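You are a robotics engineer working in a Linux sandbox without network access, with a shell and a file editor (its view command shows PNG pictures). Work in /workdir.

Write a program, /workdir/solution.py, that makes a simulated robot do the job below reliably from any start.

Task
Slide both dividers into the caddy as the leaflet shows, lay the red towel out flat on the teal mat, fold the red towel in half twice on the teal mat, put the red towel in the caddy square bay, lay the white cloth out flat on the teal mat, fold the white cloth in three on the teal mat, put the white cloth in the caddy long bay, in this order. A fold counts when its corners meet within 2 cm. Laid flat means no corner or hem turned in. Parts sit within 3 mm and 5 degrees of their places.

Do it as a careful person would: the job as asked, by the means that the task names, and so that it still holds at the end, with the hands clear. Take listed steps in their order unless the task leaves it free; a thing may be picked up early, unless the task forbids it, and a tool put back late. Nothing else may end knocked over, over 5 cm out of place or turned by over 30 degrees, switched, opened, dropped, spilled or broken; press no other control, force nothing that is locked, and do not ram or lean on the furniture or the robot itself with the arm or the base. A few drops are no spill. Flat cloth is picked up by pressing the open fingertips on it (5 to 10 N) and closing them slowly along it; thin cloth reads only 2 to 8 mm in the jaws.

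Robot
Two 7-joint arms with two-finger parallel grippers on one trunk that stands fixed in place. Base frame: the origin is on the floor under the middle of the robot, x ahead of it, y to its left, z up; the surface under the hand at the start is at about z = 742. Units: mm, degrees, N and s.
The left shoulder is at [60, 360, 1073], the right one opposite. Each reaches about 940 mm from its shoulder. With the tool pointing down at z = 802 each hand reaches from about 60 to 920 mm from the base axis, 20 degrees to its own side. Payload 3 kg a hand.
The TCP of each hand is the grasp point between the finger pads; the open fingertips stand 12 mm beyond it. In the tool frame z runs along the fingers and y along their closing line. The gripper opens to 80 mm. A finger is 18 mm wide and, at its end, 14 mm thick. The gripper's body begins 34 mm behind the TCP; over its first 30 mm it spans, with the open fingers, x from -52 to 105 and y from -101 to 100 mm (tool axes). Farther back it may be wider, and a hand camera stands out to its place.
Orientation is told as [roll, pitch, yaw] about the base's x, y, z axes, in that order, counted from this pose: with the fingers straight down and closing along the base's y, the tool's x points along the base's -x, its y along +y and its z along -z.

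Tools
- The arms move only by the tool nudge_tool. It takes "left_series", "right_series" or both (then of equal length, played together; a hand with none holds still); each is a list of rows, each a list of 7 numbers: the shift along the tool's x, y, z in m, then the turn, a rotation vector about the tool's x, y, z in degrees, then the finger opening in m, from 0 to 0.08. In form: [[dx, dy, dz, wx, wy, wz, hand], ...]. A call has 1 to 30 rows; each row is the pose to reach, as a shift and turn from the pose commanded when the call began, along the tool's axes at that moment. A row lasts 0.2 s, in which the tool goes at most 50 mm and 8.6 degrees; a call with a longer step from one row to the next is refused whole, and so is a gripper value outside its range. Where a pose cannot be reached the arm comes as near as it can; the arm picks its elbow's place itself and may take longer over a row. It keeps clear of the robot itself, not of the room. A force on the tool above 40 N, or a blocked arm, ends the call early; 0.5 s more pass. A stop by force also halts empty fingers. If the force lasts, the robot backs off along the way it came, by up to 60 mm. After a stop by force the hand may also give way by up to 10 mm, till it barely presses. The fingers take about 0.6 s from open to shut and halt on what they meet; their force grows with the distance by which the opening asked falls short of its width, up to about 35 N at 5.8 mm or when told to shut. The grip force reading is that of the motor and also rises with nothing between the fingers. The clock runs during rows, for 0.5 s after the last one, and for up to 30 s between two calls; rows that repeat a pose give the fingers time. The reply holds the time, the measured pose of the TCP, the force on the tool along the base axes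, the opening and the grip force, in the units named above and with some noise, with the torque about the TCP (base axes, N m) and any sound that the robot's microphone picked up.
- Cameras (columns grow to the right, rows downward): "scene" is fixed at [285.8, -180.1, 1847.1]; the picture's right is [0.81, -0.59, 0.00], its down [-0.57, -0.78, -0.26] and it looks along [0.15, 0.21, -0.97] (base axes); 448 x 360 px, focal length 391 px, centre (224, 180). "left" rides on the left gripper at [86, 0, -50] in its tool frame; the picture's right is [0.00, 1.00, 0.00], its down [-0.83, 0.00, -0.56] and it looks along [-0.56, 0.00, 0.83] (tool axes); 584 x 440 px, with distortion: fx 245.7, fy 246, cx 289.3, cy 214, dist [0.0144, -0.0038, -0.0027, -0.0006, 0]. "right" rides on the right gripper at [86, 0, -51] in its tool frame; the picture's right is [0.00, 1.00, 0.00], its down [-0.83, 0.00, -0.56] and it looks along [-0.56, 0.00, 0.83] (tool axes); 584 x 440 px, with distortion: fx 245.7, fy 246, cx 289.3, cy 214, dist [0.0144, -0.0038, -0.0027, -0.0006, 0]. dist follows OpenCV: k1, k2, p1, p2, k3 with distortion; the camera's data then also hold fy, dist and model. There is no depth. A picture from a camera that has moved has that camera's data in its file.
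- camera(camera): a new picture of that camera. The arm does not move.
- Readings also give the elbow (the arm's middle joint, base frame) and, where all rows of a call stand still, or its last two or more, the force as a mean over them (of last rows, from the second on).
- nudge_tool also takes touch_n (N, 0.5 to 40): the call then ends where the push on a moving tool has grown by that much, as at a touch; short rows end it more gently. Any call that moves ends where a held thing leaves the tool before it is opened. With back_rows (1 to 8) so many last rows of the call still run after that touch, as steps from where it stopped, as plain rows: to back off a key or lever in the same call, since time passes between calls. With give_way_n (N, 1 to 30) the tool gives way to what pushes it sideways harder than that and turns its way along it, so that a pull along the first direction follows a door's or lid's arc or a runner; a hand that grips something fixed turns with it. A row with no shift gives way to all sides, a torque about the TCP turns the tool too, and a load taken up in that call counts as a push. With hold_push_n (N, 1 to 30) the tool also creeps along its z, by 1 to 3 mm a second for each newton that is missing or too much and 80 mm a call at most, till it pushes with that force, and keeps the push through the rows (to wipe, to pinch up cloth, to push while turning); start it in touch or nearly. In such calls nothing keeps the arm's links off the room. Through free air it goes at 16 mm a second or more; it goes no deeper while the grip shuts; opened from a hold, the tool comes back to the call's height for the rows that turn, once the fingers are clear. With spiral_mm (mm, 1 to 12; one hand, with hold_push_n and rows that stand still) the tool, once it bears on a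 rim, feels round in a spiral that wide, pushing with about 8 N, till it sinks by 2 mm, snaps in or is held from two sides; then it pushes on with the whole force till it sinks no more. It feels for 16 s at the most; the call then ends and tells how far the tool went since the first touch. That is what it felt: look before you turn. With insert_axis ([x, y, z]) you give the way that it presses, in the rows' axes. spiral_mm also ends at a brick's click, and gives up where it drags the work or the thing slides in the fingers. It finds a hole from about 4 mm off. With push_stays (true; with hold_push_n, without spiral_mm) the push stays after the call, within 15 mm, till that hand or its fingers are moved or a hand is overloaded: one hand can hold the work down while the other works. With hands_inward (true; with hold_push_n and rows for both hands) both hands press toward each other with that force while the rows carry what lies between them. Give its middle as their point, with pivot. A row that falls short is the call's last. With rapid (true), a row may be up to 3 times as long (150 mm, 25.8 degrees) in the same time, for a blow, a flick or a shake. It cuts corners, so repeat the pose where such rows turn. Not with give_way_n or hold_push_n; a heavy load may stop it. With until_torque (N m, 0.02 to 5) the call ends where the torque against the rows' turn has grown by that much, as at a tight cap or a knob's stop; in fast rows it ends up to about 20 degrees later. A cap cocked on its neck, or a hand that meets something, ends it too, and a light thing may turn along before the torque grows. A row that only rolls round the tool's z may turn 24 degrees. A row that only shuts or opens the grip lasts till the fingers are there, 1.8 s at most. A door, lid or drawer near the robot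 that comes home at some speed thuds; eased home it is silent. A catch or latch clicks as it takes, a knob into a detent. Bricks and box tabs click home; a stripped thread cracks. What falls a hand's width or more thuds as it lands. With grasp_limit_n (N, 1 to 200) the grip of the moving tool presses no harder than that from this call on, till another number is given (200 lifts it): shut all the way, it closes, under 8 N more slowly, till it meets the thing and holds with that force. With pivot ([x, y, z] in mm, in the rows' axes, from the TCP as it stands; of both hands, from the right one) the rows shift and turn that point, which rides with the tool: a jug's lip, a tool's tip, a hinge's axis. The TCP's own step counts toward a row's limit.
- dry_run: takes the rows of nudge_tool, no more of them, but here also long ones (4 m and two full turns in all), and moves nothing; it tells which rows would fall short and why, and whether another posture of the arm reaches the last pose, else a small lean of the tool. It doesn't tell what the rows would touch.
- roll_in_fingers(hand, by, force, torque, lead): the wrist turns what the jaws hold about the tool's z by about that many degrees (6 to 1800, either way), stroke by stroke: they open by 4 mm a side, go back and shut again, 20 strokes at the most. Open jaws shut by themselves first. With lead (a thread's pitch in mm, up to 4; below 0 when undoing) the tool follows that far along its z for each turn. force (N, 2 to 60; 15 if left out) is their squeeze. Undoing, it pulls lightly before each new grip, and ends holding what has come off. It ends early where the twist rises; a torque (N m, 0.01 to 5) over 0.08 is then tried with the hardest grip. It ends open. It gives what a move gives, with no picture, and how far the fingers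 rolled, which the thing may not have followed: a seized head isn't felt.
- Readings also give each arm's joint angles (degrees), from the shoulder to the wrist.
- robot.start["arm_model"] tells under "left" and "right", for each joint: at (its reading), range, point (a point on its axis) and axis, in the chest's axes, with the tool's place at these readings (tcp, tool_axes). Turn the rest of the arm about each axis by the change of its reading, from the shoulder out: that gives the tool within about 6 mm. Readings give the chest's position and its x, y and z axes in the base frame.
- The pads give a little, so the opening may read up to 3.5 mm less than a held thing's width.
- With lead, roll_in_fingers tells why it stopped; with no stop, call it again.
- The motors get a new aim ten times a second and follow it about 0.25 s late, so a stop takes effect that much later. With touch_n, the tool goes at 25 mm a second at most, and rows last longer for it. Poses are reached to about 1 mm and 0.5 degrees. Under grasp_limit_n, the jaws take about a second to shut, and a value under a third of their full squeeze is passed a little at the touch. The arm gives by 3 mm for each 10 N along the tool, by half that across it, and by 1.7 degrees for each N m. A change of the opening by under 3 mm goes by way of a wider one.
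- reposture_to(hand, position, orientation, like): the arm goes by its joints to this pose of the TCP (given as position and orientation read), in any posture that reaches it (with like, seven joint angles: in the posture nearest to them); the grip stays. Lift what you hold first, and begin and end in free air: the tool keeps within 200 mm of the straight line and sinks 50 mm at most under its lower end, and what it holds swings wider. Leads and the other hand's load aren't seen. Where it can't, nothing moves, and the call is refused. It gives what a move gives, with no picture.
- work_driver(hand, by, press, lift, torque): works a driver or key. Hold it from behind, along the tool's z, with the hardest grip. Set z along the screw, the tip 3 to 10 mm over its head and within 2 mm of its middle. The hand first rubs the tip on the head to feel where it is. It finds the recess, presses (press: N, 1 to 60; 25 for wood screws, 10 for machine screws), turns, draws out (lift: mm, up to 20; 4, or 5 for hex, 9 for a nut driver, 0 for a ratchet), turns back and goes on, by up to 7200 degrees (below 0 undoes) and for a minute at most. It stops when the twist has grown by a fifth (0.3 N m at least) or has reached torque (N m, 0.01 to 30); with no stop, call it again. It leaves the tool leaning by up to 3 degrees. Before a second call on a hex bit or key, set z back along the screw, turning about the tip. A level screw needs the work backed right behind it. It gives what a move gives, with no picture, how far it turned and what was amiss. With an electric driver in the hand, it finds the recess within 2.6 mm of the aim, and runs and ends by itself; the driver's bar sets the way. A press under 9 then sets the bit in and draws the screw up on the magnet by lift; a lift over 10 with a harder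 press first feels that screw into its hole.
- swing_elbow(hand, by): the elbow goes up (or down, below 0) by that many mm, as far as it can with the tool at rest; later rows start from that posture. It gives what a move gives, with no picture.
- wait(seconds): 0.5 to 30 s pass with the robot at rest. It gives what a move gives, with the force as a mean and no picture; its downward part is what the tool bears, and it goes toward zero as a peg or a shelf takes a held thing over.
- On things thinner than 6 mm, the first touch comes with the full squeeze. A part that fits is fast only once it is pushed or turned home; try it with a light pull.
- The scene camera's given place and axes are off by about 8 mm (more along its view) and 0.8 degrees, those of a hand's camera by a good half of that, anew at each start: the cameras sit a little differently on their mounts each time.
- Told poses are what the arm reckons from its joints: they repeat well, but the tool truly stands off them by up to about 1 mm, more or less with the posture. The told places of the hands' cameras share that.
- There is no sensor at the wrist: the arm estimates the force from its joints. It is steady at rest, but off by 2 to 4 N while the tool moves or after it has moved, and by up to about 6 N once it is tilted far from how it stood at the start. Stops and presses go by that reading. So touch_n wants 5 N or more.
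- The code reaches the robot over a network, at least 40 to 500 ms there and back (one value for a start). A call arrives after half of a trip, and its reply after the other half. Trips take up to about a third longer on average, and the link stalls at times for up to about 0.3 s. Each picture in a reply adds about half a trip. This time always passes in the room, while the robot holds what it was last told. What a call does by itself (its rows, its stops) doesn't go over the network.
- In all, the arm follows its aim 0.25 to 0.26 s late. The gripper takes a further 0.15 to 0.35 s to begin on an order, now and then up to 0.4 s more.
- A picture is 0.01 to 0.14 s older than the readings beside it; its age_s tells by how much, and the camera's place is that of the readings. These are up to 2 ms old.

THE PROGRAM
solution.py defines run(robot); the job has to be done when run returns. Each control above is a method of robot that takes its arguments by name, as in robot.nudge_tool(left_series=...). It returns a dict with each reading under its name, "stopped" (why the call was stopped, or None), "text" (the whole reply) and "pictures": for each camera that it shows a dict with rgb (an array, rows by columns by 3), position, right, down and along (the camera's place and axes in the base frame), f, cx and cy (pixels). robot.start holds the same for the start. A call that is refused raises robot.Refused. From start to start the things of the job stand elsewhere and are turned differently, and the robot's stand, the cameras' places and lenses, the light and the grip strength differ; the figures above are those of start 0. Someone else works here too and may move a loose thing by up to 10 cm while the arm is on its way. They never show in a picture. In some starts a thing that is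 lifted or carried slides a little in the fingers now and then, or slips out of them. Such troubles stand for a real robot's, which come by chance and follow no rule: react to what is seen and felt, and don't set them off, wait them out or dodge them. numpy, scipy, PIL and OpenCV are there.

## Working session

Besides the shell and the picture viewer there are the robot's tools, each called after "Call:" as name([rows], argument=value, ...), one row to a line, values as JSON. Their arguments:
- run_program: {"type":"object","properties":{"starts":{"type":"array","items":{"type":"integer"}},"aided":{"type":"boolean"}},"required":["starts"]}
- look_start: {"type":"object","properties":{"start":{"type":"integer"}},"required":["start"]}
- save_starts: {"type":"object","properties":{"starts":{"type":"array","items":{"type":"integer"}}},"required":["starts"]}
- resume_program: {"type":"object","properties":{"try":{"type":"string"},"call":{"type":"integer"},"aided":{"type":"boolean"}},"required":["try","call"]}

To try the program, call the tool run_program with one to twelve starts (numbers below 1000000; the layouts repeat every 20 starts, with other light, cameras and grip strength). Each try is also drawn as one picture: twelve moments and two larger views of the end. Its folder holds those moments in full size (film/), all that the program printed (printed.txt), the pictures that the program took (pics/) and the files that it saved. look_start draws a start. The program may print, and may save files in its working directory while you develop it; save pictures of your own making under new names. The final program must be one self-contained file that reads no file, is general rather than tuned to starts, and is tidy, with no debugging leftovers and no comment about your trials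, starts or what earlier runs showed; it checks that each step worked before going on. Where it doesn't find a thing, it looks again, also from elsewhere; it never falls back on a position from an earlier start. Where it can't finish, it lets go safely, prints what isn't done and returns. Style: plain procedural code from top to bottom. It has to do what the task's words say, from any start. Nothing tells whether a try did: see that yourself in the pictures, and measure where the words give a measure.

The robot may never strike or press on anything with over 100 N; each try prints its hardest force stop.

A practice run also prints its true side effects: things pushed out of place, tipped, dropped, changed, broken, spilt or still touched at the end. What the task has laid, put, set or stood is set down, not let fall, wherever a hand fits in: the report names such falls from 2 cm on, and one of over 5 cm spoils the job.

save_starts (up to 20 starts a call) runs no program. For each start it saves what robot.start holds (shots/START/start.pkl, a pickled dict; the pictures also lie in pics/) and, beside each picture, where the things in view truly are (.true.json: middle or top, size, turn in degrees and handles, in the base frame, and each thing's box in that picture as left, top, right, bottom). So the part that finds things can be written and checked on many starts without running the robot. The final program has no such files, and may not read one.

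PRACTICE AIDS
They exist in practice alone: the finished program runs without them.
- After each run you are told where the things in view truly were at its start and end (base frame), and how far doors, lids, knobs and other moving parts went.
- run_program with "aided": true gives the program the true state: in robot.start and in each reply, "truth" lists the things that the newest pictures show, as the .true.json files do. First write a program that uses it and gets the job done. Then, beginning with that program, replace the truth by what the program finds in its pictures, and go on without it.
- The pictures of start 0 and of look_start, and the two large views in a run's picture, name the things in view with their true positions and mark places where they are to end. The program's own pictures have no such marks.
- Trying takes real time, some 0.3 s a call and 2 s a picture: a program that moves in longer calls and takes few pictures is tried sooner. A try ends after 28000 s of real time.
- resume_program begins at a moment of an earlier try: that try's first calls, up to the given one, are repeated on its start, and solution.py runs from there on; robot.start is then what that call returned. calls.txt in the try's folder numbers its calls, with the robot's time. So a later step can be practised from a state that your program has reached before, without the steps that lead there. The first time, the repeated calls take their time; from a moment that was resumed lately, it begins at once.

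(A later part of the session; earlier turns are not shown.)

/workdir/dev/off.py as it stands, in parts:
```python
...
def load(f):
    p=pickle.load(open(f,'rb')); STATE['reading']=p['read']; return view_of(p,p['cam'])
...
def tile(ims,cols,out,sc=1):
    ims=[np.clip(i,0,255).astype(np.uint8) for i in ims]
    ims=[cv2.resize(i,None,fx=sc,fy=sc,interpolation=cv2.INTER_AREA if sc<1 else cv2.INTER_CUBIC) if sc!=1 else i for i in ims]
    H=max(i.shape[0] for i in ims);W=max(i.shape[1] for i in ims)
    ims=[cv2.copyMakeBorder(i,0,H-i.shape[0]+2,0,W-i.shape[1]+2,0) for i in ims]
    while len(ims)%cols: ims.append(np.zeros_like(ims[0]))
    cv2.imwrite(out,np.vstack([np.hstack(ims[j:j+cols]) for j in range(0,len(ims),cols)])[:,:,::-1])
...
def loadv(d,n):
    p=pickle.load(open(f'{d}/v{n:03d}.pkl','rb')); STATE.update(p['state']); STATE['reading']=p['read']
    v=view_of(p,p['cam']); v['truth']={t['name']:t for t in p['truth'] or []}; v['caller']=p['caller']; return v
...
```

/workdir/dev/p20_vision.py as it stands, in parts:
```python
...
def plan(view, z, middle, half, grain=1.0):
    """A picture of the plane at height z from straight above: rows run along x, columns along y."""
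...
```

```bash
cd /workdir/dev; cat p40_dividers.py dbg.py e23.py brief.py
```

```text
# ---------------------------------------------------------------- the dividers
# A plate is a dict of its middle, its length and its frame: along it, through it, and up its height.

def standing_plate(kind, xy, angle, top):
    return {"middle": at(xy, top - DIVIDER_HEIGHT / 2), "length": DIVIDER_LENGTH[kind],
            "frame": Rotation.from_euler("z", angle, degrees=True).as_matrix()}


def plate_point(plate, along=0.0, through=0.0, up=0.0):
    return plate["middle"] + plate["frame"] @ [along, through, up]


def shifted(plate, change):
    """The plate shifted along and turned about its own axes."""
    return dict(plate, middle=plate_point(plate, *change[:3]),
                frame=plate["frame"] @ Rotation.from_rotvec(change[3:], degrees=True).as_matrix())


def seated_plate(kind):
    """Where the leaflet has this divider."""
    caddy = STATE["caddy"]
    top = rim_level() - CADDY_HEIGHT + CADDY_WALL + DIVIDER_HEIGHT
    if kind == "long":
        return standing_plate(kind, in_caddy(caddy, 0, LONG_SLOT), caddy["angle"], top)
    left = (LONG_SLOT + DIVIDER_THICKNESS / 2 + CADDY_SIZE / 2 - CADDY_WALL) / 2
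    return standing_plate(kind, in_caddy(caddy, SHORT_SLOT, left), caddy["angle"] - 90, top)


def fit_plate(view, plate, free, reaches=(9, 3, 2), lowest=-math.inf):
    """Fit the plate to its yellow outline above the lowest level, changing only the free ones of its six freedoms.

    Returns the plate and how many points of the outline agree with it.
    """
    half = np.array([plate["length"], DIVIDER_THICKNESS, DIVIDER_HEIGHT]) / 2
    signal = light(view, (0, 0.2, -1))
    near_yellow = ndimage.binary_dilation(colour_mask(view["rgb"], "yellow"), iterations=2).astype(np.float32)
    for reach in reaches:
        eye = (view["place"] - plate["middle"]) @ plate["frame"]
        edges = []
        for (a, b, run), sign_a, sign_b in itertools.product(((0, 1, 2), (1, 2, 0), (2, 0, 1)), (-1, 1), (-1, 1)):
            if (sign_a * eye[a] > half[a]) == (sign_b * eye[b] > half[b]):
                continue
            ends = np.zeros((2, 3))
            ends[:, a], ends[:, b], ends[:, run] = sign_a * half[a], sign_b * half[b], (-half[run], half[run])
            start, end = (plate_point(plate, *point) for point in ends)
            if min(start[2], end[2]) < lowest:
                ends[:, 2] = np.maximum(ends[:, 2], lowest - plate["middle"][2])
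                start, end = (plate_point(plate, *point) for point in ends)
                if run != 2:
                    continue
            if run != 1:
                pixels = edge_pixels(view, signal, start, end, unit(plate["middle"] - (start + end) / 2), reach, 1.0)
                if len(pixels):
                    edges.append((ends, pixels[sample(near_yellow, pixels[None])[0] > 0.5]))

        def moved(values):
            change = np.zeros(6)
            change[list(free)] = values
            return shifted(plate, change)

        def errors(values):
            trial = moved(values)
            return np.concatenate([values / 30] + [misses(view, pixels, plate_point(trial, *ends[0]), plate_point(trial, *ends[1]))
                                                   for ends, pixels in edges])

        best = least_squares(errors, np.zeros(len(free)), loss="cauchy", f_scale=max(0.6, reach / 6)).x
        agreeing = int(np.sum(np.abs(errors(best)[len(free):]) < 1.0))
        plate = moved(best)
    return plate, agreeing


def spot_divider(view, kind):
    """The rough place of the divider's upper edge, taking it to be standing, and the breadth it shows."""
    top = seated_plate(kind)["middle"][2] + DIVIDER_HEIGHT / 2
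    for part in blobs(ndimage.binary_closing(colour_mask(view["rgb"], "yellow") & (view["free"] > 0)), 120):
        points = on_plane(view, np.argwhere(part)[:, ::-1], top * UP)[:, :2]
        middle, angle, length, width = box_round(points)
        if 0.8 < length / DIVIDER_LENGTH[kind] < 1.1 and width < 80:
            sideways = across(towards(angle))
            middle = middle + sideways * np.sign((middle - view["place"][:2]) @ sideways) * max(width / 2 - 2, 0)
            return standing_plate(kind, middle, angle, top), width
    return None


def find_divider(kind):
    """Find the divider; the long one's frame is turned so that its ribs lie as they must in the caddy."""
    plate, _ = search(lambda view: spot_divider(view, kind), kind + " divider")
    hand = nearer_hand(plate["middle"])
    park(other(hand))
    sideways = plate["frame"][:2, 1] * np.sign((np.array([400.0, 200.0 * SIDE[hand]]) - plate["middle"][:2]) @ plate["frame"][:2, 1])
    for aside, height in ((150, 380), (-150, 400)):
        view = look_down(hand, plate["middle"][:2] + aside * sideways, height)
        plate, width = spot_divider(view, kind) or (plate, None)
        if width is None:
            continue
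        if width > 40:
            raise Trouble("the divider lies flat")
        plate, agreeing = fit_plate(view, plate, (0, 1, 5), (6, 3, 2))
        log("found", plate["middle"], heading(plate["frame"][:, 0]), width, agreeing)  #D
        if agreeing < 45:
            continue
        if kind == "long":
            view = look_down(hand, plate["middle"][:2], 300)
            blueness = tints(view["rgb"])[1]
            ways = [shifted(plate, [0, 0, 0, 0, 0, turn]) for turn in (0, 180)]
            ribs = [sample(blueness, pixels_of(view, [[plate_point(way, SHORT_SLOT + along, through, 6)
                                                       for along in (-5, -4, 4, 5) for through in (5, 6, 7)]])).mean()
                    for way in ways]
            log("ribs", np.array(ribs) * 10)  #D
            plate = ways[int(np.argmin(ribs))]
        return plate
    raise Trouble(f"the {kind} divider was not made out")


def in_hand(hand, plate):
    return dict(plate, middle=(plate["middle"] - position(hand)) @ axes(hand), frame=axes(hand).T @ plate["frame"])


def out_of_hand(hand, held):
    return dict(held, middle=position(hand) + axes(hand) @ held["middle"], frame=axes(hand) @ held["frame"])


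def hand_for(held, plate, raised=0.0):
    """The waypoint that puts the held plate in the given one's place, or so much above it."""
    pose = plate["frame"] @ held["frame"].T
    return plate["middle"] + raised * UP - pose @ held["middle"], pose


def check_holding(hand, what):
    if not holding(hand):
        raise Trouble(f"the {what} is not in the fingers")


def take_divider(hand, plate, goal):
    """Grip the standing plate by its upper edge, at a spot that the hand can also bring to the goal, and lift it."""
    options = []
    for along, turn in itertools.product(np.arange(-plate["length"] / 2 + 42, plate["length"] / 2 - 41, 7.0), (0, 180)):
        if plate["length"] > 200 and abs(along - SHORT_SLOT) < 24:
            continue
        yaws = [wrapped(heading(each["frame"][:, 0]) + turn, -70 * SIDE[hand]) for each in (plate, goal)]
        stretch = max(stretch_to(hand, plate_point(each, along)) for each in (plate, goal))
        options.append((abs(along) + 10 * max(stretch - REACH + 8, 0) + sum(abs(yaw + 40 * SIDE[hand]) for yaw in yaws),
                        along, yaws[0]))
    _, along, yaw = min(options)
    spot = plate_point(plate, along, 0, DIVIDER_HEIGHT / 2 - 11)
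    go({hand: (spot + 70 * UP, turned(yaw), 24.0)})
    if move({hand: (spot,)}, step=14.0, rest=1):
        raise Trouble("the fingers met something over the divider")
    set_grip({hand: 0.0}, 2)
    check_holding(hand, "divider")
    held = in_hand(hand, plate)
    held["middle"][1] = 0.0
    held["frame"] = np.round(held["frame"])
    go({hand: (spot + 70 * UP,)}, step=15.0)
    return held


def look_along(hand, held):
    """Measure the caddy with the holding hand's camera, first setting that by the plate, which runs midway between the fingers."""
    view = look(hand)
    half = np.array([[0.0, DIVIDER_THICKNESS / 2, 0.0], [0.0, -DIVIDER_THICKNESS / 2, 0.0]]) @ axes(hand).T
    plate = out_of_hand(hand, held)
    middle = (position(hand) - plate["middle"]) @ plate["frame"][:, 0]
    run = np.sign(axes(hand)[:, 0] @ plate["frame"][:, 0])
    start, end = (plate_point(plate, middle + run * reach, 0, DIVIDER_HEIGHT / 2) for reach in (30, 70))
    flanks = [edge_pixels(view, light(view, (0, 0.2, -1)), start + side, end + side, -unit(side), 12, 1.0) for side in half]
    if min(len(flank) for flank in flanks) >= 15:
        offset = np.mean([np.median((on_plane(view, flank, start, plate["frame"][:, 2]) - start) @ axes(hand)[:, 1]) for flank in flanks])
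        log("through", offset * 10, [len(flank) for flank in flanks])  #D
        if abs(offset) < 3:
            STATE["mount"][hand] = STATE["mount"][hand] + offset * np.array([-1.15, 0, 0, 0, 0.22, 0])
            view = mounted(view, STATE["mount"][hand])
    caddy = fit_caddy(view, STATE["caddy"])
    log("along", caddy and (caddy["middle"].round(2).tolist(), round(caddy["angle"], 2)))  #D
    if caddy is None:
        raise Trouble("the caddy is not where it was")
    STATE["caddy"] = caddy


def look_from_side(hand, held):
    """Measure with the other hand's camera, against the caddy, how far along, how high and how level the plate is held."""
    plate = out_of_hand(hand, held)
    sideways = plate["frame"][:, 1] * -SIDE[hand] * np.sign(plate["frame"][1, 1])
    go({other(hand): (*camera_pose(plate["middle"] + 320 * sideways + 200 * UP, heading(-sideways), -24.0), 80.0)}, rest=1)
    view = look(other(hand))
    yellow = ndimage.binary_opening(colour_mask(view["rgb"], "yellow"))
    points = (on_plane(view, np.argwhere(yellow)[:, ::-1], plate["middle"], sideways) - plate["middle"]) @ plate["frame"]
    points = points[(np.abs(points[:, 0]) < plate["length"] / 2 + 30) & (np.abs(points[:, 2]) < 48 + 0.2 * np.abs(points[:, 0]))]
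    if len(points) < 400:
        raise Trouble("the divider was not seen in the fingers")
    middle, angle, _, _ = box_round(points[:, [0, 2]])
    plate, agreeing = fit_plate(view, shifted(plate, [middle[0], 0, middle[1], 0, -angle, 0]), (0, 1, 2, 4), (7, 3, 2))
    caddy = fit_caddy(view, STATE["caddy"])
    if agreeing < 45 or caddy is None:
        raise Trouble("the divider was not made out over the caddy")
    along = towards(caddy["angle"])
    error = (caddy["middle"] - STATE["caddy"]["middle"]) @ along
    new = in_hand(hand, dict(plate, middle=plate["middle"] - at(error * along, 0)))
    new["middle"][1] = 0.0
    log("side", agreeing, "caddy err", error, "d", new["middle"] - held["middle"], Rotation.from_matrix(new["frame"] @ held["frame"].T).as_rotvec(degrees=True), "now", out_of_hand(hand, new)["middle"])  #D
    return new


def plate_width(view):
    """How broad the held plate shows to its own hand's camera, which changes at once if it shifts in the fingers."""
    return colour_mask(view["rgb"], "yellow")[60:160, 200:380].sum() / 100


def aim_divider(hand, kind, held):
    """Bring the held divider over the caddy, measure both, and bring it over its slots."""
    clear = CADDY_HEIGHT + 38
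    caddy = STATE["caddy"]
    left = LONG_SLOT if kind == "long" else 62.0
    lengthwise = standing_plate(kind, in_caddy(caddy, 0, left), caddy["angle"], rim_level() + 14)
    if abs(wrapped(heading(hand_for(held, lengthwise)[1][:, 0]), 180) - 180) > 100 and kind == "short":
        lengthwise = shifted(lengthwise, [0, 0, 0, 0, 0, 180])
    hover, pose = hand_for(held, lengthwise, clear)
    go({hand: [(at(position(hand), hover[2]),), (hover, pose)]}, step=30.0, rest=1)
    check_holding(hand, "divider")
    look_along(hand, held)
    held = look_from_side(hand, held)
    tshow(kind + " divider")  #D
    if kind == "short":
        park(other(hand))
    hover, pose = hand_for(held, seated_plate(kind), clear)
    go({hand: (hover, pose)}, step=30.0, rest=1)
    check_holding(hand, "divider")
    if kind == "short":
        look_along(hand, held)
    return held


def slide_in(hand, kind, held):
    """Lower the held divider into its slots, aiming afresh whenever it catches."""
    depth = CADDY_HEIGHT - CADDY_WALL
    for along, through, turn in ((0, 0, 0), (0, 0, 0), (0.7, 0, 0.2), (-0.7, 0, -0.2), (0, 0.8, 0), (0, -0.8, 0),
                                 (0.7, 0.6, -0.2), (-0.7, -0.6, 0.2)):
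        try:
            held = aim_divider(hand, kind, held)
        except Trouble as trouble:
            print(f"{kind} divider: {trouble}")
            log("TROUBLE aim", trouble); show()  #D
            check_holding(hand, "divider")
            find_caddy()
            continue
        goal = shifted(seated_plate(kind), [along, through, 0, 0, 0, turn])
        if kind == "short":
            go({hand: [hand_for(held, shifted(goal, [-2.5, 0, 0, 0, 0, 0]), raised) for raised in (depth + 24, depth + 8)]},
               step=15.0)
        else:
            go({hand: hand_for(held, goal, depth + 14)}, step=15.0)
        settle(hand, *hand_for(held, goal, depth + 4))
        show("settled", [hand]); log("want", hand_for(held, goal, depth + 4)[0])  #D
        before = plate_width(look(hand))
        tshow(kind + " divider")  #D
        why = move({hand: hand_for(held, goal, depth - 12)}, step=3.0, touch_n=9)
        after = plate_width(look(hand))
        show("entered", [hand]); log("width", before, after); tshow(kind + " divider")  #D
        if why or abs(after - before) > 0.07 * before:
            continue
        move({hand: hand_for(held, goal, -4.0)}, step=5.0, touch_n=9)
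        show("bottom", [hand]); tshow(kind + " divider")  #D
        if out_of_hand(hand, held)["middle"][2] - goal["middle"][2] < 6:
            return
    raise Trouble(f"the {kind} divider does not go into its slots")


def is_seated(hand, kind):
    """Whether the divider's upper edge runs where it should, seen slantwise."""
    goal = seated_plate(kind)
    sideways = goal["frame"][:2, 1] * np.sign((SHOULDER[hand] - goal["middle"][:2]) @ goal["frame"][:2, 1])
    spot = at(goal["middle"][:2] + 190 * sideways, goal["middle"][2] + 260)
    go({hand: [(at(position(hand), max(position(hand)[2], spot[2] - 150)),), (*camera_pose(spot, heading(-sideways), 5.0), 80.0)]}, rest=1)
    view = look(hand)
    plate, agreeing = fit_plate(view, goal, (0, 2, 4), (6, 3, 2), rim_level() + 2)
    rises = [plate_point(plate, end)[2] - goal["middle"][2] for end in (-goal["length"] / 2, goal["length"] / 2)]
    log("seated?", agreeing, np.array(rises), (plate["middle"] - goal["middle"]) @ goal["frame"])  #D
    return agreeing >= 25 and max(np.abs(rises)) < 2.5


def fit_divider(kind):
    for _ in range(4):
        try:
            plate = find_divider(kind)
            hand = nearer_hand(plate["middle"])
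            held = take_divider(hand, plate, seated_plate(kind))
            slide_in(hand, kind, held)
            set_grip({hand: 20.0})
            go({hand: (position(hand) + 60 * UP,)})
            park(other(hand))
            if is_seated(hand, kind):
                return
        except Trouble as trouble:
            print(f"{kind} divider: {trouble}")
            log("TROUBLE", trouble); show(); shot("scene", f"trouble{int(STATE['reading']['time'])}"); tshow(kind + " divider"); tshow("caddy")  #D
            let_go()
    raise Trouble(f"the {kind} divider is not in its place")


# ---- debugging helpers (not part of the final program)
import pickle, time, json
_T0 = time.time()
_STARTS = [[440.7, 390.9, 1061.3, 482.9, -54.1, 1009.8], [567.7, 380.4, 1040.0, 558.8, -120.7, 1001.8], [484.6, 297.8, 989.7, 409.2, -33.4, 1062.1], [543.4, 417.4, 992.3, 481.3, -61.7, 1011.0], [444.5, 288.9, 980.6, 482.6, -48.0, 1041.8], [448.1, 360.9, 1049.0, 538.0, -112.3, 989.2], [492.8, 434.7, 1067.6, 621.3, -107.8, 1082.1], [507.5, 372.0, 1026.2, 482.2, -53.0, 1015.3], [522.2, 314.7, 1016.4, 407.7, -43.5, 1079.7], [492.3, 339.7, 1021.4, 600.6, -125.3, 1082.4], [548.1, 420.9, 1014.2, 406.9, -55.6, 1047.4], [482.6, 345.3, 1042.8, 408.4, -41.6, 1068.1], [538.2, 365.0, 1080.3, 478.6, -78.6, 1016.0], [399.6, 351.4, 1047.3, 577.4, -138.1, 985.7], [511.2, 396.5, 981.2, 581.6, -145.9, 1032.3], [469.8, 300.3, 1062.8, 667.0, -125.9, 1005.1], [430.6, 339.7, 1015.6, 409.0, -33.8, 1086.0], [574.8, 385.6, 1053.0, 409.4, -35.6, 1048.1], [544.4, 383.7, 1066.9, 615.1, -102.4, 1083.8], [452.5, 311.0, 1042.3, 614.8, -114.5, 1047.4]]
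def variant(robot):
    p = np.array(robot.start["left_position"] + robot.start["right_position"])
    return int(np.argmin([np.linalg.norm(p - q) for q in _STARTS]))
def log(*a):
    with open("log.txt", "a") as f:
        print("[%.0f|%.0f]" % (STATE["reading"]["time"], time.time() - _T0), *[np.round(x, 1).tolist() if isinstance(x, (np.ndarray, float, np.floating)) else x for x in a], file=f)
def show(tag="", hands=HANDS):
    r = STATE["reading"]
    log(tag, *[f"{h[0]}: {r[h+'_position']} {r[h+'_orientation']} F{r[h+'_wrist_force']} w{r[h+'_grip_width']} g{r[h+'_grasp_force']}" for h in hands], r["stopped"] or "")
def tfind(name, r=None):
    for t in (r or STATE["reading"]).get("truth") or []:
        if t["name"] == name: return t
def tshow(name, tag=""):
    t = tfind(name)
    if t and "own_corners" in t: log(tag, name, [[int(v) for v in c] for c in t["own_corners"]], "open", 100*t["lies_open"], "top", t["top_z"])
    elif t: log(tag, name, t.get("centre"), t.get("yaw"), t.get("tilt"))
    return t
def shot(cam, name):
    r = STATE["robot"].camera(camera=cam)
    q = dict(r["pictures"][cam]); q["truth"] = r.get("truth"); q["cam"] = cam
    q["read"] = {k: v for k, v in STATE["reading"].items() if k not in ("pictures", "truth", "arm_model")}
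    pickle.dump(q, open(name + ".pkl", "wb"))
    if r.get("truth"): STATE["reading"]["truth"] = r["truth"]
    return q
def dbegin(robot):
    STATE.update(robot=robot, reading=robot.start, grip={h: (0.0 if robot.start[h + "_grasp_force"] > 10 else robot.start[h + "_grip_width"]) for h in HANDS})
    STATE.update(balance={h: np.ones(3, np.float32) for h in HANDS}, mount={h: np.zeros(6) for h in HANDS}, mat={"z": SURFACE})
_N = [0]
def look(hand):
    _N[0] += 1
    r = STATE["robot"].camera(camera=hand)
    q = dict(r["pictures"][hand]); q["truth"] = r.get("truth"); q["cam"] = hand
    q["read"] = {k: v for k, v in STATE["reading"].items() if k not in ("pictures", "truth", "arm_model")}
    q["state"] = {k: v for k, v in STATE.items() if k not in ("robot", "reading")}
    import sys
    q["caller"] = [sys._getframe(k).f_code.co_name for k in (1, 2)]
    pickle.dump(q, open("v%03d.pkl" % _N[0], "wb"))
    if r.get("truth"): STATE["reading"]["truth"] = r["truth"]
    log("look", _N[0], hand, *q["caller"])
    return view_of(q, hand)
def dcloth(colour, b, tag=""):
    log("CLOTH", _N[0], tag, b["middle"], b["angle"], "LxW", b["length"], b["width"], "gap", b["gap"], "area%", 100 * b["area"] / CLOTH_SIDE ** 2)
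    tshow(CLOTH_NAME[colour])
def quick(robot):
    """Stand-in for the survey: one calibration of the left camera."""
    STATE["mat"] = {"middle": np.array([525.0, 40.0]), "angle": 0.0, "length": 340.0, "width": 320.0, "z": 742.0}
    STATE["caddy"] = {"middle": np.array([510.0, -295.0]), "angle": 0.0}
    park("right"); calibrate("left")
def quickstate():
    STATE["mat"] = {"middle": np.array([525.0, 40.0]), "angle": 0.0, "length": 340.0, "width": 320.0, "z": 742.0}
    STATE["caddy"] = {"middle": np.array([510.0, -295.0]), "angle": 0.0}
def quick_dividers():
    """Open loop, for cloth experiments only."""
    park("right")
    for kind, y in (("long", 472.5), ("short", 417.0)):
        plate = standing_plate(kind, (510.0, y), 0.0, 794.0); goal = seated_plate(kind)
        held = take_divider("left", plate, goal)
        hover, pose = hand_for(held, goal, 70)
        go({"left": [(at(position("left"), hover[2]),), (hover, pose)]}, step=40.0)
        settle("left", *hand_for(held, goal, 42))
        move({"left": hand_for(held, goal, -2)}, step=5.0, touch_n=9); show("put " + kind, ["left"])
        set_grip({"left": 20.0}); go({"left": (position("left") + 90 * UP,)})
def quick_red_away():
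    grip = {"start": np.array([449.0, 309.0]), "end": np.array([449.0, 309.0]), "wide": 70.0, "pose": turned(-45)}
    pinch({"left": grip})
    move({"left": [(np.array([449.0, 309.0, 1000.0]),), (np.array([450.0, -225.0, 1000.0]), turned(-45)), (np.array([450.0, -225.0, 830.0]),)]})
    set_grip({"left": 60.0}); move({"left": (np.array([450.0, -225.0, 980.0]),)})
def run(robot):
    dbegin(robot); v=variant(robot)
    V={0:('red',dict()), 2:('red',dict(tilt=0,foldh=30,fall=1,over=-1,bite=(34,34,54,54))), 4:('red',dict(tilt=20,foldh=32,fall=1,over=-2)),
       6:('red',dict(tilt=0,foldh=42,fall=1,over=-5,stowh=30)), 10:('red',dict(tilt=20,foldh=26,over=0,bite=(34,38,54,54),stowh=30)),
       12:('red',dict(tilt=10,foldh=36,fall=1,over=-3,bite=(34,38,54,44))), 14:('red',dict(tilt=0,foldh=22,fall=1,over=1)),
       5:('white',dict()), 9:('white',dict(bite=(34,34,48,48),zshare=0.345,stowh=28)), 11:('white',dict(bite=(34,34,60,48),zshare=0.345,drop=34)),
       13:('white',dict(zshare=0.355,stowh=30)), 15:('white',dict(zshare=0.345,drop=34,roll=(2.4,2.9,2.8,3.0)))}
    col,var=V[v]
    TUNE.update(prefer=1.0*(col=='red'), rounds=6, drop=24 if col=='red' else 40); TUNE.update(var)
    log('VAR',col,var)
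    try:
        quickstate()
        try: quick_dividers()
        except Trouble as t: log('DIV',t); set_grip({'left':40.0})
        feel_mat('left'); calibrate('left')
        if col=='white': quick_red_away()
        (do_red if col=='red' else do_white)()
        park('left'); look_down('right',bay_middle(col),300); log('CLOTH',_N[0],'END',bay_middle(col)); tshow(CLOTH_NAME[col])
    except Trouble as t:
        print('FAILED',t); log('FAILED',t); show()
# usage: brief.py run : one compact line per event
exec(open('/workdir/dev/off.py').read())
import ast
def corners(l): return np.array(ast.literal_eval(l[l.index('[[',):l.index(']]')+2]),float)
for d in runs(int(sys.argv[1])):
    s=d.split('start')[1]
    if sys.argv[2:] and s not in sys.argv[2:]: continue
    L=[l.strip().split(' ',1)[1].strip() for l in open(d+'/log.txt') if l.startswith('[')]; out=[]; tag=''
    for l in L:
        w=l.split()
        if not w: continue
        if w[0]=='VAR': out.append(l[4:].replace("'","").replace(' ',''))
        elif w[0]=='CLOTH':
            tag=w[2] if w[2] in('F1','F2','END') else ''
            m=re.search(r'\] (\S+) LxW (\S+) (\S+) gap (\S+) area% (\S+)',l)
            if m: ang=float(m[1]); size=f"{float(m[2]):.0f}x{float(m[3]):.0f}g{float(m[4]):.0f}a{float(m[5]):.0f}"
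            else: size=''; ang=0.0
        elif '[[' in l and ('red towel' in l or 'white cloth' in l) and w[0]!='hang':
            c=corners(l); op=re.search(r'open (\d+)',l)[1]; red='red' in l
            if not tag: out.append(f"[{size} {op}%]")
            elif red:
                D=np.linalg.norm(c[:,None]-c[None],axis=2); D2=np.linalg.norm(c[:,None,:2]-c[None,:,:2],axis=2)
                if tag=='F1': out.append(f"\n   F1 {size} miss {np.sort((D+np.eye(4)*999).min(1))[[0,3]].round().astype(int)} flat{np.sort((D2+np.eye(4)*999).min(1))[[0,3]].round().astype(int)}")
                else:
                    a=towards(45 if tag=='F2' else 0); q=np.column_stack([(c-c[c[:,2].argmin()])[:,:2]@np.column_stack([a,across(a)]),c[:,2]-742]).astype(int)
                    out.append(f"\n   {tag} {size} max {D.max():.0f}/{D2.max():.0f} {q.tolist()} top {l.split()[-1]}".replace(', ',','))
            else:
                a=towards(wrapped(ang,0,90) if tag=='F1' else 90); q=lambda i,j:[int(v) for v in (*((c[j]-c[i])[:2]@np.column_stack([a,across(a)])),c[j,2]-c[i,2])]
                out.append(f"\n   {tag} {size} L{q(0,3)} R{q(1,2)} top {l.split()[-1]}".replace(', ',',')+(f" at{c.mean(0)[:2].astype(int)}" if tag=='END' else ''))
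        elif w[0] in('LAY','FETCH','DRAW','UNFOLD'): out.append(w[0])
        elif w[0]=='JOLT': out.append('j')
        elif w[0]=='raised': out.append('('+' '.join(w[1:-1])+')')
        elif w[0]=='STOP' and 'changed by as much' not in l: out.append('STOP:'+l[16:80])
        elif w[0] in('TROUBLE','FAILED','REFUSED','DIV','NOT','CHECK'): out.append(l[:80])
    print(s,' '.join(out))
```

```bash
cd /workdir; cat dev/off.py; cat dev/sheet.py; cat /tmp/j.py; ls runs | tail -14; grep -n "" runs/026_start0/log.txt | cut -c1-220 | sed -n 1,60p
```

```text
# offline helpers
import glob,pickle,sys,os
os.chdir('/workdir')
for f in sorted(glob.glob('dev/p[0-9][0-9]_*.py')): exec(open(f).read())
STATE.update(balance={h:np.ones(3,np.float32) for h in HANDS}, mount={h:np.zeros(6) for h in HANDS})
np.set_printoptions(precision=2,suppress=True,linewidth=200)
def load(f):
    p=pickle.load(open(f,'rb')); STATE['reading']=p['read']; return view_of(p,p['cam'])
def runs(n): return [d for d in sorted(glob.glob(f'runs/{n:03d}_*'),key=lambda d:int(d.split('start')[1]))]
def tile(ims,cols,out,sc=1):
    ims=[np.clip(i,0,255).astype(np.uint8) for i in ims]
    ims=[cv2.resize(i,None,fx=sc,fy=sc,interpolation=cv2.INTER_AREA if sc<1 else cv2.INTER_CUBIC) if sc!=1 else i for i in ims]
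    H=max(i.shape[0] for i in ims);W=max(i.shape[1] for i in ims)
    ims=[cv2.copyMakeBorder(i,0,H-i.shape[0]+2,0,W-i.shape[1]+2,0) for i in ims]
    while len(ims)%cols: ims.append(np.zeros_like(ims[0]))
    cv2.imwrite(out,np.vstack([np.hstack(ims[j:j+cols]) for j in range(0,len(ims),cols)])[:,:,::-1])
def log(*a): print(*[np.round(x, 1).tolist() if isinstance(x, (np.ndarray, float, np.floating)) else x for x in a])
def show(*a): pass
def tshow(*a): pass
def loadv(d,n):
    p=pickle.load(open(f'{d}/v{n:03d}.pkl','rb')); STATE.update(p['state']); STATE['reading']=p['read']
    v=view_of(p,p['cam']); v['truth']={t['name']:t for t in p['truth'] or []}; v['caller']=p['caller']; return v
def calls(d): return [(int(l.split()[2]),l.split()[3:]) for l in open(d+'/log.txt') if l.split()[1:2]==['look']]
# usage: sheet.py run [starts...] : plan pictures at each CLOTH line, one row per start
exec(open('/workdir/dev/off.py').read())
n=int(sys.argv[1]); want=[int(a) for a in sys.argv[2:]]; rows=[]; S=int(os.environ.get('S',190)); C=int(os.environ.get('C',8))
for d in runs(n):
    s=int(d.split('start')[1])
    if want and s not in want: continue
    ims=[]; L=[l.split() for l in open(d+'/log.txt')]
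    for i,l in enumerate(L):
        if l[1:2]==['CLOTH']:
            v=loadv(d,int(l[2])); txt=' '.join(l); mid=np.array(eval(txt[txt.index('[',2):txt.index(']',txt.index('[',2))+1]))
            c=plan(v,STATE['mat']['z']+2,mid,175,1.0); im=cv2.resize(np.clip(c['rgb']*1.15,0,255).astype(np.uint8),(S,S),interpolation=cv2.INTER_AREA)
            for t in v['truth'].values():
                if 'own_corners' in t:
                    for p in t['own_corners']: cv2.circle(im,tuple(int(x) for x in ((np.array(p[:2])-c['origin'])*S/351)[::-1]),3,(0,255,0))
            act=[m[1] for m in L[i+1:i+4] if m[1] in('LAY','DRAW','LIFT','TAUT','TUG','FETCH')]
            cv2.putText(im,f"{s}:{l[2]} {act[0] if act else ''}",(2,11),0,0.4,(255,255,0),1); ims.append(im)
    if os.environ.get('LAST'): ims=ims[-int(os.environ['LAST']):]
    if not os.environ.get('PACK'):
        while len(ims)%C: ims.append(np.zeros((S,S,3),np.uint8))
    rows+=ims
tile(rows,C,'v/a.png')
import pickle,glob,sys
for d in sys.argv[1:]:
  for f in sorted(glob.glob(d+'/v0*.pkl'))[4:]:
    r=pickle.load(open(f,'rb'))['read']
    print(f[-8:-4],int(r['time']),*[f"{h[0]} {[int(x) for x in r[h+'_position']]} j{[int(x) for x in r[h+'_joint angles']]} e{[int(x) for x in r[h+'_elbow']]}" for h in ('left','right')])
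025_start0
025_start3
026_start0
026_start10
026_start11
026_start12
026_start13
026_start14
026_start15
026_start2
026_start4
026_start5
026_start6
026_start9
1:[0|0] VAR red {}
2:[3|2] swung right [-7, -28, -9, 156, -5, 52, -42] 
3:[26|35] put long l: [454.7, -318.8, 782.5] [-0.1, 0.1, -0.1] F[-1.6, -1.2, 3.3] w3.6 g35.0 
4:[55|73] put short l: [555.3, -232.5, 783.3] [0.0, 0.1, -90.0] F[-1.3, -0.1, 3.3] w3.6 g35.3 
5:[66|83] STOP stopped in row 9 (left hand): the force on the tool changed by as much as was asked; the commanded pose now lies on the 
6:[68|86] felt l: [525.4, 39.4, 754.1] [0.1, -0.2, 0.0] F[-0.6, -1.2, 6.0] w0.0 g27.3 
7:[73|93] look 1 left calibrate run
8:[79|100] look 2 left calibrate run
9:[83|104] look 3 left calibrate run
10:[87|108] look 4 left calibrate run
11:[87|108] calibrated left [1.7, -0.5, 5.8, -0.5, 0.3, -0.1, 524.4, 39.5, 0.1, 341.2, 321.0, 740.9]
12:[91|111] swung left [5, -2, 0, 122, 2, 79, 4] 
13:[93|115] look 5 left look_down see_cloth
14:[93|115] CLOTH 5  [447.4, 309.7] -2.8 LxW 156.9 153.7 gap 23.2 area% 28.2
15:[93|115]  red towel [[382, 377, 753], [386, 242, 742], [508, 230, 749], [533, 359, 741]] open 31.0 top 790.0
16:[93|115] sides [130.9, 119.7, 147.9, 129.8] 19072.0
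17:[93|115] LAY [415.7, 365.6] [422.2, 256.3] 2.9 8.2 False
18:[97|119] swung left [11, -19, -25, 162, -14, 35, -88] 
19:[101|122] swung right [68, 25, -14, 109, 22, 37, -53] 
20:[108|132] elbow! left 150.3 63.8 [137, -14, -149, 159, -41, 10, -58]
21:[118|175] JOLT l: [416.9, 365.8, 755.5] [0.1, -0.2, -87.1] F[-1.4, -1.2, 2.9] w16.6 g0.1 r: [421.9, 257.6, 757.4] [0.0, -12.9, 92.9] F[1.2, 0.2, 2.0] w4.8 g1.2 stopped in row 16 (right hand): the held thing left the t
22:[128|223] pinched l: [416.1, 365.2, 755.3] [0.4, 0.0, -87.2] F[-1.6, -0.4, 8.9] w2.4 g35.3 r: [423.2, 257.9, 756.9] [-0.3, -13.4, 92.7] F[1.2, 0.4, 8.2] w4.4 g3.5 
23:[130|230] raised 2.4 3.0 face
24:[133|240] elbow left 150.0 [70, -29, -68, 151, -38, 47, -54]
25:[133|242] REFUSED left [461.0, 321.5, 942.3] it found no way there; nothing moved
26:[135|247] elbow! left 150.0 102.9 [60, -21, -57, 153, -27, 42, -62]
27:[137|254] elbow left 117.3 [82, -22, -72, 142, -29, 48, -56]
28:[137|256] REFUSED left [505.5, 276.5, 966.2] it found no way there; nothing moved
29:[139|259] elbow! left 117.3 118.0 [82, -22, -72, 142, -29, 48, -56]
30:[142|268] elbow left 106.1 [104, -20, -87, 132, -26, 51, -54]
31:[142|269] REFUSED left [549.4, 233.6, 983.3] it found no way there; nothing moved
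32:[143|272] elbow! left 106.1 107.1 [104, -20, -88, 132, -26, 51, -55]
33:[145|281] elbow left 129.7 [141, -33, -111, 105, -34, 65, -47]
34:[145|282] REFUSED left [640.0, 145.0, 1013.7] it found no way there; nothing moved
35:[147|285] elbow! left 129.7 130.5 [141, -33, -111, 105, -34, 65, -47]
36:[152|302] STOP stopped in row 18 (right hand): the force on the tool changed by as much as was asked; the commanded pose now lies on th
37:[152|302] gap 227.7
38:[178|364] swung right [-8, -28, -9, 155, -5, 52, -42] 
39:[183|369] swung left [14, 21, 15, 92, 4, 84, 28] 
40:[185|372] look 6 left look_down see_cloth
41:[185|372] CLOTH 6  [448.3, 78.1] 83.3 LxW 265.4 188.1 gap 23.9 area% 63.6
42:[185|372]  red towel [[412, 216, 741], [409, -37, 743], [503, -61, 749], [558, 189, 743]] open 68.0 top 771.0
43:[185|372] sides [252.4, 139.8, 185.8, 252.0] 43010.9
44:[185|372] LAY [518.1, 179.7] [470.3, -38.9] -12.1 -0.1 True
45:[189|375] swung left [17, 8, 2, 131, 0, 42, -82] 
46:[192|379] swung right [53, 10, -18, 129, 7, 42, -48] 
47:[204|401] pinched l: [520.5, 178.8, 755.3] [-1.7, -0.3, -101.5] F[4.1, -2.4, 9.1] w2.4 g29.0 r: [473.4, -39.0, 756.0] [2.6, 0.0, 77.5] F[5.1, -1.3, 8.3] w8.6 g35.2 
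48:[206|407] raised 2.4 2.0 edge
49:[215|438] STOP stopped in row 4 (left hand): the force on the tool changed by as much as was asked; the commanded pose now lies on the 
50:[215|438] gap 221.4
51:[234|475] swung right [-7, -28, -9, 155, -5, 52, -43] 
52:[239|480] swung left [13, 20, 17, 93, 3, 84, 29] 
53:[240|483] look 7 left look_down see_cloth
54:[240|483] CLOTH 7  [504.6, 62.8] 85.7 LxW 262.7 258.8 gap 17.5 area% 93.8
55:[240|483]  red towel [[391, 203, 756], [369, -51, 755], [623, -72, 745], [628, 182, 743]] open 100.0 top 757.0
56:[240|483] sides [254.8, 254.3, 238.6, 254.4] 63375.6
57:[240|483] LAY [590.2, 171.8] [585.5, -55.0] -1.2 3.6 True
58:[244|486] swung left [1, 18, 16, 117, -6, 47, -69] 
59:[247|488] swung right [37, 24, -9, 107, 6, 50, -65] 
60:[258|516] pinched l: [593.7, 171.7, 755.5] [-1.7, -0.4, -91.1] F[6.3, -1.4, 9.3] w3.2 g9.0 r: [587.6, -54.8, 756.1] [2.3, -0.1, 88.5] F[3.1, -1.4, 9.8] w2.4 g34.9 
```

```bash
cd /workdir; python3 - <<'E'
import pickle,glob,numpy as np
s=pickle.load(open(glob.glob('shots/0/start.pkl')[0],'rb'))
m=s['arm_model']
for h in ('left',):
    print(h)
    for k,v in m[h].items():
        if isinstance(v,list) and v and isinstance(v[0],dict):
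            for j in v: print(j)
        else: print(k,v)
print([k for k in m if k not in('left','right')])
E
nproc; free -g | head -2
```

```text
left
at [-6.13, -28.72, 1.39, 148.84, 0.78, 59.94, -5.29]
range [[-164.0, 164.0], [-99.0, 99.0], [-164.0, 164.0], [6.0, 174.0], [-164.0, 164.0], [-33.0, 179.0], [-209.0, 119.0]]
point [[60.0, 360.0, 0.0], [60.0, 360.0, 0.0], [-91.0, 343.8, 277.1], [-18.9, 349.5, 316.8], [353.2, 382.9, 195.4], [353.2, 382.9, 195.4], [440.7, 391.0, 88.3]]
axis [[0.0, 0.0, -1.0], [-0.1067, 0.9943, 0.0], [0.4778, 0.0513, -0.877], [-0.0855, 0.9963, 0.0117], [-0.8613, -0.0798, 0.5018], [-0.0924, 0.9957, -0.0002], [0.001, 0.0002, 1.0]]
slides [False, False, False, False, False, False, False]
tcp [440.6, 391.0, -11.7]
tool_axes [[-1.0, -0.0001, 0.001], [-0.0001, 1.0, -0.0002], [-0.001, -0.0002, -1.0]]
[]
2
               total        used        free      shared  buff/cache   available
Mem:               3           0           3           0           0           3
```

```bash
cd /workdir; python3 - <<'E'
exec(open('/workdir/dev/off.py').read())
v=loadv('runs/026_start0',5)
c=plan(v,746,np.array([540,300]),200,0.5); im=np.clip(c['rgb']*1.2,0,255).astype(np.uint8).copy()
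for t in v['truth'].values():
    if 'own_corners' in t:
        for p in t['own_corners']: cv2.circle(im,tuple(int(x) for x in ((np.array(p[:2])-c['origin'])*2)[::-1]),4,(0,255,0))
im=im[::-1,::-1]
tile([im],1,'v/a.png')
E
```

```text
(no output)
```

View /workdir/v/a.png

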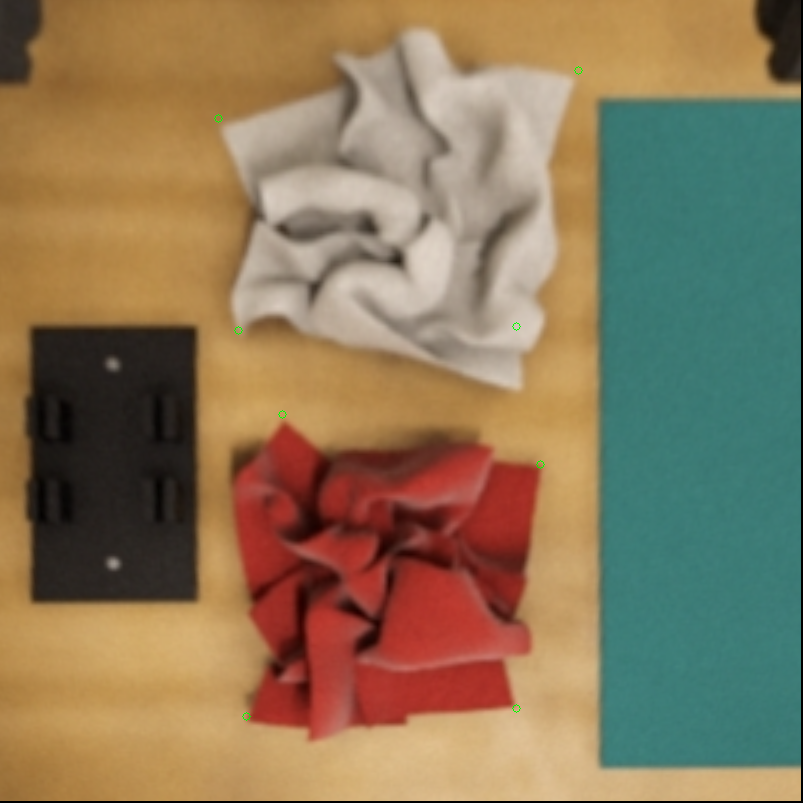

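```bash
cd /workdir/dev; grep -n -A22 "^def touch_down" old_p60_f.txt; grep -h "swung\|elbow" ../runs/026_start5/log.txt ../runs/026_start10/log.txt | cut -c1-120 | head -60; cat ed.py; grep -n "" ../runs/026_start10/log.txt | cut -c1-250 | tail -22
```

```text
86:def touch_down(grips):
87-    """Bring the open fingertips to just over the cloth."""
88-    hovers = {hand: over_mat(grip["start"], 110) for hand, grip in grips.items()}
89-    if len(grips) == 2:
90-        between = hovers["left"] - hovers["right"]
91-        hovers = {hand: hovers[hand] + SIDE[hand] * unit(between) * max(240 - np.linalg.norm(between), 0) / 2 for hand in HANDS}
92-    halfway = {}
93-    for hand, grip in grips.items():
94-        height = max(position(hand)[2], hovers[hand][2])
95-        yaw = (yaw_and_lean(hand, axes(hand))[0] + yaw_and_lean(hand, grip["pose"])[0]) / 2
96-        halfway[hand] = [(at(position(hand), height),), (at((position(hand) + hovers[hand]) / 2, height), turned(yaw))]
97-    go(halfway)
98-    go({hand: (hovers[hand], grip["pose"], grip["wide"]) for hand, grip in grips.items()})
99-    go({hand: [(over_mat(grip["start"], 70),), (over_mat(grip["start"], 36),)] for hand, grip in grips.items()}, rest=1)
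100-    move({hand: (over_mat(grip["start"], 7), grip["pose"]) for hand, grip in grips.items()}, step=5.0, touch_n=12)
101-
102-
103-def press_through(rows, push):
104-    """Keep the fingertips pressed on the cloth through these rows of (point, axes, opening), going on after a stop."""
105-    for _ in range(5):
106-        why = play({hand: [(at(xy, position(hand)[2]), pose, grip) for xy, pose, grip in each[:1] * 5 + each]
107-                    for hand, each in rows.items()}, hold_push_n=push)
108-        if not why:
[2|2] swung right [-8, -28, -9, 155, -5, 52, -43] 
[80|97] swung left [-15, -12, 23, 156, 8, 35, -43] 
[106|192] swung left [-1, 28, 0, 80, 0, 91, -1] 
[114|203] swung left [-9, 16, 17, 120, -7, 43, -69] 
[147|285] swung left [-8, -27, -9, 155, -5, 52, -43] 
[151|289] swung right [46, 56, 2, 51, -1, 73, -62] 
[167|326] swung left [6, 2, -4, 139, 1, 40, -69] 
[184|374] elbow left 115.1 [-101, 21, 108, 147, -30, 44, -41]
[188|386] swung left [9, -7, 0, 149, 0, 38, -64] 
[214|450] swung right [-7, -28, -10, 155, -6, 52, -42] 
[222|461] swung left [5, 11, 16, 127, -14, 45, -58] 
[225|463] swung right [20, 18, 11, 117, -12, 49, -48] 
[254|541] swung right [-6, -28, -11, 155, -6, 52, -42] 
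[266|556] swung left [17, -2, 7, 145, 1, 38, -68] 
[268|559] swung right [30, 5, 4, 135, 0, 40, -54] 
[314|756] swung left [-8, -28, -9, 155, -5, 52, -43] 
[320|761] swung right [-5, 12, 3, 115, -1, 71, 0] 
[3|2] swung right [-8, -28, -9, 155, -5, 52, -43] 
[85|108] swung left [4, -2, 1, 122, 1, 79, 4] 
[91|116] swung left [12, -18, -26, 162, -14, 35, -88] 
[95|119] swung right [68, 26, -14, 108, 22, 37, -53] 
[101|129] elbow! left 147.0 59.1 [140, -13, -150, 159, -37, 10, -61]
[120|211] elbow left 147.2 [70, -29, -67, 151, -38, 46, -54]
[122|217] elbow! left 147.2 115.1 [64, -23, -61, 152, -30, 43, -59]
[124|223] elbow left 101.5 [80, -19, -70, 142, -25, 47, -58]
[125|227] elbow! left 101.5 101.5 [80, -19, -70, 142, -26, 47, -58]
[127|233] elbow left 114.9 [105, -22, -88, 131, -27, 52, -54]
[128|237] elbow! left 114.9 114.9 [105, -21, -88, 131, -27, 52, -54]
[130|243] elbow left 142.3 [140, -36, -108, 105, -37, 66, -45]
[132|247] elbow! left 142.3 142.5 [140, -36, -108, 104, -37, 66, -45]
[166|334] swung right [-8, -28, -9, 155, -5, 52, -42] 
[170|340] swung left [14, 20, 15, 92, 4, 84, 28] 
[176|345] swung left [16, 8, 4, 130, 0, 42, -84] 
[179|348] swung right [45, 6, -10, 134, 4, 40, -41] 
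[219|441] swung right [-8, -28, -9, 155, -5, 52, -42] 
[223|446] swung left [15, 21, 15, 92, 4, 84, 28] 
[229|452] swung left [-1, 19, 19, 117, -7, 47, -66] 
[232|455] swung right [36, 26, -9, 104, 7, 52, -67] 
[273|563] swung right [-8, -28, -9, 155, -5, 52, -43] 
[277|568] swung left [12, 21, 18, 92, 3, 84, 29] 
[282|575] swung left [16, 20, 1, 113, 0, 48, -73] 
[286|579] swung right [36, 26, -10, 104, 7, 52, -66] 
[328|694] swung right [-8, -28, -9, 156, -5, 52, -43] 
[332|699] swung left [15, 20, 14, 92, 4, 84, 28] 
[337|706] swung left [15, 20, 2, 113, 0, 48, -73] 
[340|709] swung right [36, 26, -10, 104, 7, 51, -66] 
[380|810] swung right [-8, -27, -9, 155, -5, 52, -43] 
[384|815] swung left [14, 21, 15, 92, 4, 84, 28] 
[390|822] swung left [15, 20, 1, 113, 0, 48, -70] 
[393|825] swung right [39, 28, -14, 101, 10, 53, -71] 
[434|920] swung right [-8, -28, -9, 155, -5, 52, -42] 
[439|923] swung left [12, 21, 18, 92, 3, 84, 29] 
class Ed:
    def __init__(s,f): s.f='/workdir/dev/'+f; s.s=open(s.f).read()
    def sub(s,a,b):
        assert s.s.count(a)==1,(s.s.count(a),a); s.s=s.s.replace(a,b)
    def span(s,a,b,new):
        assert s.s.count(a)==1,(s.s.count(a),a); i=s.s.index(a); j=s.s.index(b,i) if b else len(s.s); s.s=s.s[:i]+new+s.s[j:]
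    def save(s): open(s.f,'w').write(s.s)
86:[362|769] STOP stopped in row 4 (left hand): the force on the tool changed by as much as was asked; the commanded pose now lies on the 
87:[362|769] gap 219.8
88:[380|810] swung right [-8, -27, -9, 155, -5, 52, -43] 
89:[384|815] swung left [14, 21, 15, 92, 4, 84, 28] 
90:[386|818] look 10 left look_down see_cloth
91:[386|819] CLOTH 10  [526.2, 59.9] -88.2 LxW 265.2 247.0 gap 14.4 area% 89.3
92:[386|819]  red towel [[402, 189, 754], [405, -69, 743], [653, -63, 755], [639, 180, 745]] open 96.0 top 760.0
93:[386|819] sides [246.6, 244.3, 241.5, 256.0] 60398.4
94:[386|819] LAY [605.4, 166.3] [611.4, -50.5] 2.2 4.8 True
95:[390|822] swung left [15, 20, 1, 113, 0, 48, -70] 
96:[393|825] swung right [39, 28, -14, 101, 10, 53, -71] 
97:[405|851] pinched l: [608.4, 166.5, 755.4] [-2.0, -0.2, -87.7] F[2.4, -0.9, 9.1] w2.7 g15.4 r: [614.0, -50.7, 756.6] [2.2, -0.2, 92.1] F[3.8, 1.3, 10.0] w3.1 g31.0 
98:[407|858] raised 2.7 2.5 edge
99:[416|887] STOP stopped in row 5 (left hand): the force on the tool changed by as much as was asked; the commanded pose now lies on the 
100:[416|887] gap 220.1
101:[434|920] swung right [-8, -28, -9, 155, -5, 52, -42] 
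102:[439|923] swung left [12, 21, 18, 92, 3, 84, 29] 
103:[440|926] look 11 left look_down see_cloth
104:[440|926] CLOTH 11  [524.6, 59.1] -89.5 LxW 265.7 248.6 gap 16.4 area% 88.4
105:[440|926]  red towel [[402, 191, 755], [399, -67, 743], [651, -65, 752], [639, 176, 744]] open 94.0 top 759.0
106:[440|926] FAILED the red towel does not lie flat
107:[440|926]  l: [571.6, 55.0, 1044.6] [0.1, 20.1, 0.1] F[-1.4, 0.4, 0.2] w80.0 g0.2 r: [409.8, -469.8, 1011.7] [0.1, 0.0, 29.9] F[-0.7, -0.2, 1.1] w56.3 g0.0 
```

```bash
cd /workdir/runs; grep -H -i -B4 -A3 "outside" 02[3-6]_*/log.txt | cut -c1-330 | head -60; grep -h "elbow! left" 026_*/log.txt | sort -k4 -n -r | head -5; head -c 600 026_start0/calls.txt
```

```text
023_start0/log.txt-[271|577] raised 4.4 2.4 edge
023_start0/log.txt-[286|609] look 9 left look_down see_cloth
023_start0/log.txt-[286|609] CLOTH 9 F1 [479.4, 32.8] -88.4 LxW 267.1 113.7 gap 11.3 area% 42.4
023_start0/log.txt-[286|609]  red towel [[420, 166, 749], [427, -92, 743], [455, -86, 746], [451, 159, 747]] open 46.0 top 759.0
023_start0/log.txt:[291|612] STOP stopped in row 11 (left hand): the arm was blocked (upper arm on something outside); the commanded pose is now the measu
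023_start0/log.txt-[295|616] elbow right 161.7 69.4 [42, -24, -31, 154, -16, 47, 1]
023_start0/log.txt-[307|638] pinched r: [474.1, -61.2, 757.1] [3.1, -0.1, 2.0] F[1.7, -5.4, 7.1] w3.2 g10.3 
023_start0/log.txt-[309|647] raised 3.2 edge
--
023_start6/log.txt-[246|551] raised 3.0 2.1 edge
023_start6/log.txt-[262|591] look 10 left look_down see_cloth
023_start6/log.txt-[262|592] CLOTH 10 F1 [471.6, 97.2] 81.1 LxW 267.1 122.0 gap 12.3 area% 43.3
023_start6/log.txt-[262|592]  red towel [[430, 236, 742], [399, -21, 750], [389, -18, 753], [450, 208, 746]] open 47.0 top 768.0
023_start6/log.txt:[266|595] STOP stopped in row 10 (left hand): the arm was blocked (upper arm on something outside); the commanded pose is now the measu
023_start6/log.txt-[280|625] pinched r: [446.1, 9.1, 755.8] [3.1, -0.2, -7.9] F[-1.3, -2.4, 8.8] w3.6 g37.7 
023_start6/log.txt-[282|636] raised 3.6 edge
023_start6/log.txt-[292|681] elbow left 155.8 45.5 [25, -23, -20, 148, -13, 62, -17]
--
024_start10/log.txt-[110|198] raised 3.1 4.4 face
024_start10/log.txt-[116|238] STOP stopped in row 2 (left hand): the arm was blocked; the commanded pose is now the measured one
024_start10/log.txt-[116|238] TROUBLE stopped in row 2 (left hand): the arm was blocked; the commanded pose is now the measured one
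024_start10/log.txt-[116|238]  l: [529.3, 254.5, 975.9] [-0.1, 0.2, -88.6] F[1.8, -0.2, -1.5] w3.1 g2.8 r: [531.6, 145.1, 976.1] [0.0, -12.7, 91.4] F[-0.4, -0.6, -0.9] w4.2 g31.4 stopped in row 2 (left hand): the arm was blocked; the commanded pose is now the measured one
024_start10/log.txt:[125|309] STOP stopped in row 4 (left hand): the arm was blocked (upper arm on something outside); the commanded pose is now the measur
024_start10/log.txt-[131|325] swung left [87, -35, -82, 141, -44, 49, -40] stopped (left hand): the arm was blocked; the commanded pose is now the measured one
024_start10/log.txt-[133|328] STOP stopped in row 4 (left hand): the arm was blocked; the commanded pose is now the measured one
024_start10/log.txt-[136|331] swung right [-8, -28, -9, 155, -5, 52, -43] 
[88|112] elbow! left 188.7 71.3 [134, -15, -146, 159, -45, 11, -54]
[96|123] elbow! left 185.1 56.4 [141, -13, -151, 160, -37, 10, -62]
[104|177] elbow! left 151.0 90.4 [56, -20, -53, 153, -24, 41, -64]
[108|132] elbow! left 150.3 63.8 [137, -14, -149, 159, -41, 10, -58]
[135|247] elbow! left 150.0 102.9 [60, -21, -57, 153, -27, 42, -62]
1 2.8 s reposture_to
2 5.2 s nudge_tool
3 7.7 s nudge_tool
4 9.4 s nudge_tool
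5 11.6 s nudge_tool
6 16.9 s nudge_tool
7 18.7 s nudge_tool
8 20.2 s nudge_tool
9 21.7 s nudge_tool
10 23.2 s nudge_tool
11 26.1 s nudge_tool
12 28.0 s nudge_tool
13 29.6 s nudge_tool
14 34.3 s nudge_tool
15 36.8 s nudge_tool
16 38.5 s nudge_tool
17 40.7 s nudge_tool
18 45.3 s nudge_tool
19 47.1 s nudge_tool
20 48.7 s nudge_tool
21 50.3 s nudge_tool
22 51.9 s nudge_tool
23 54.9 s nudge_tool
24 56.4 s nudge_tool
25 58.1 s nudge_tool
26 62.7 s nudge_tool
27 65.5 s nudge_tool
28 67.6 s nudge_tool
29 69.4 s nudge_tool
30
```

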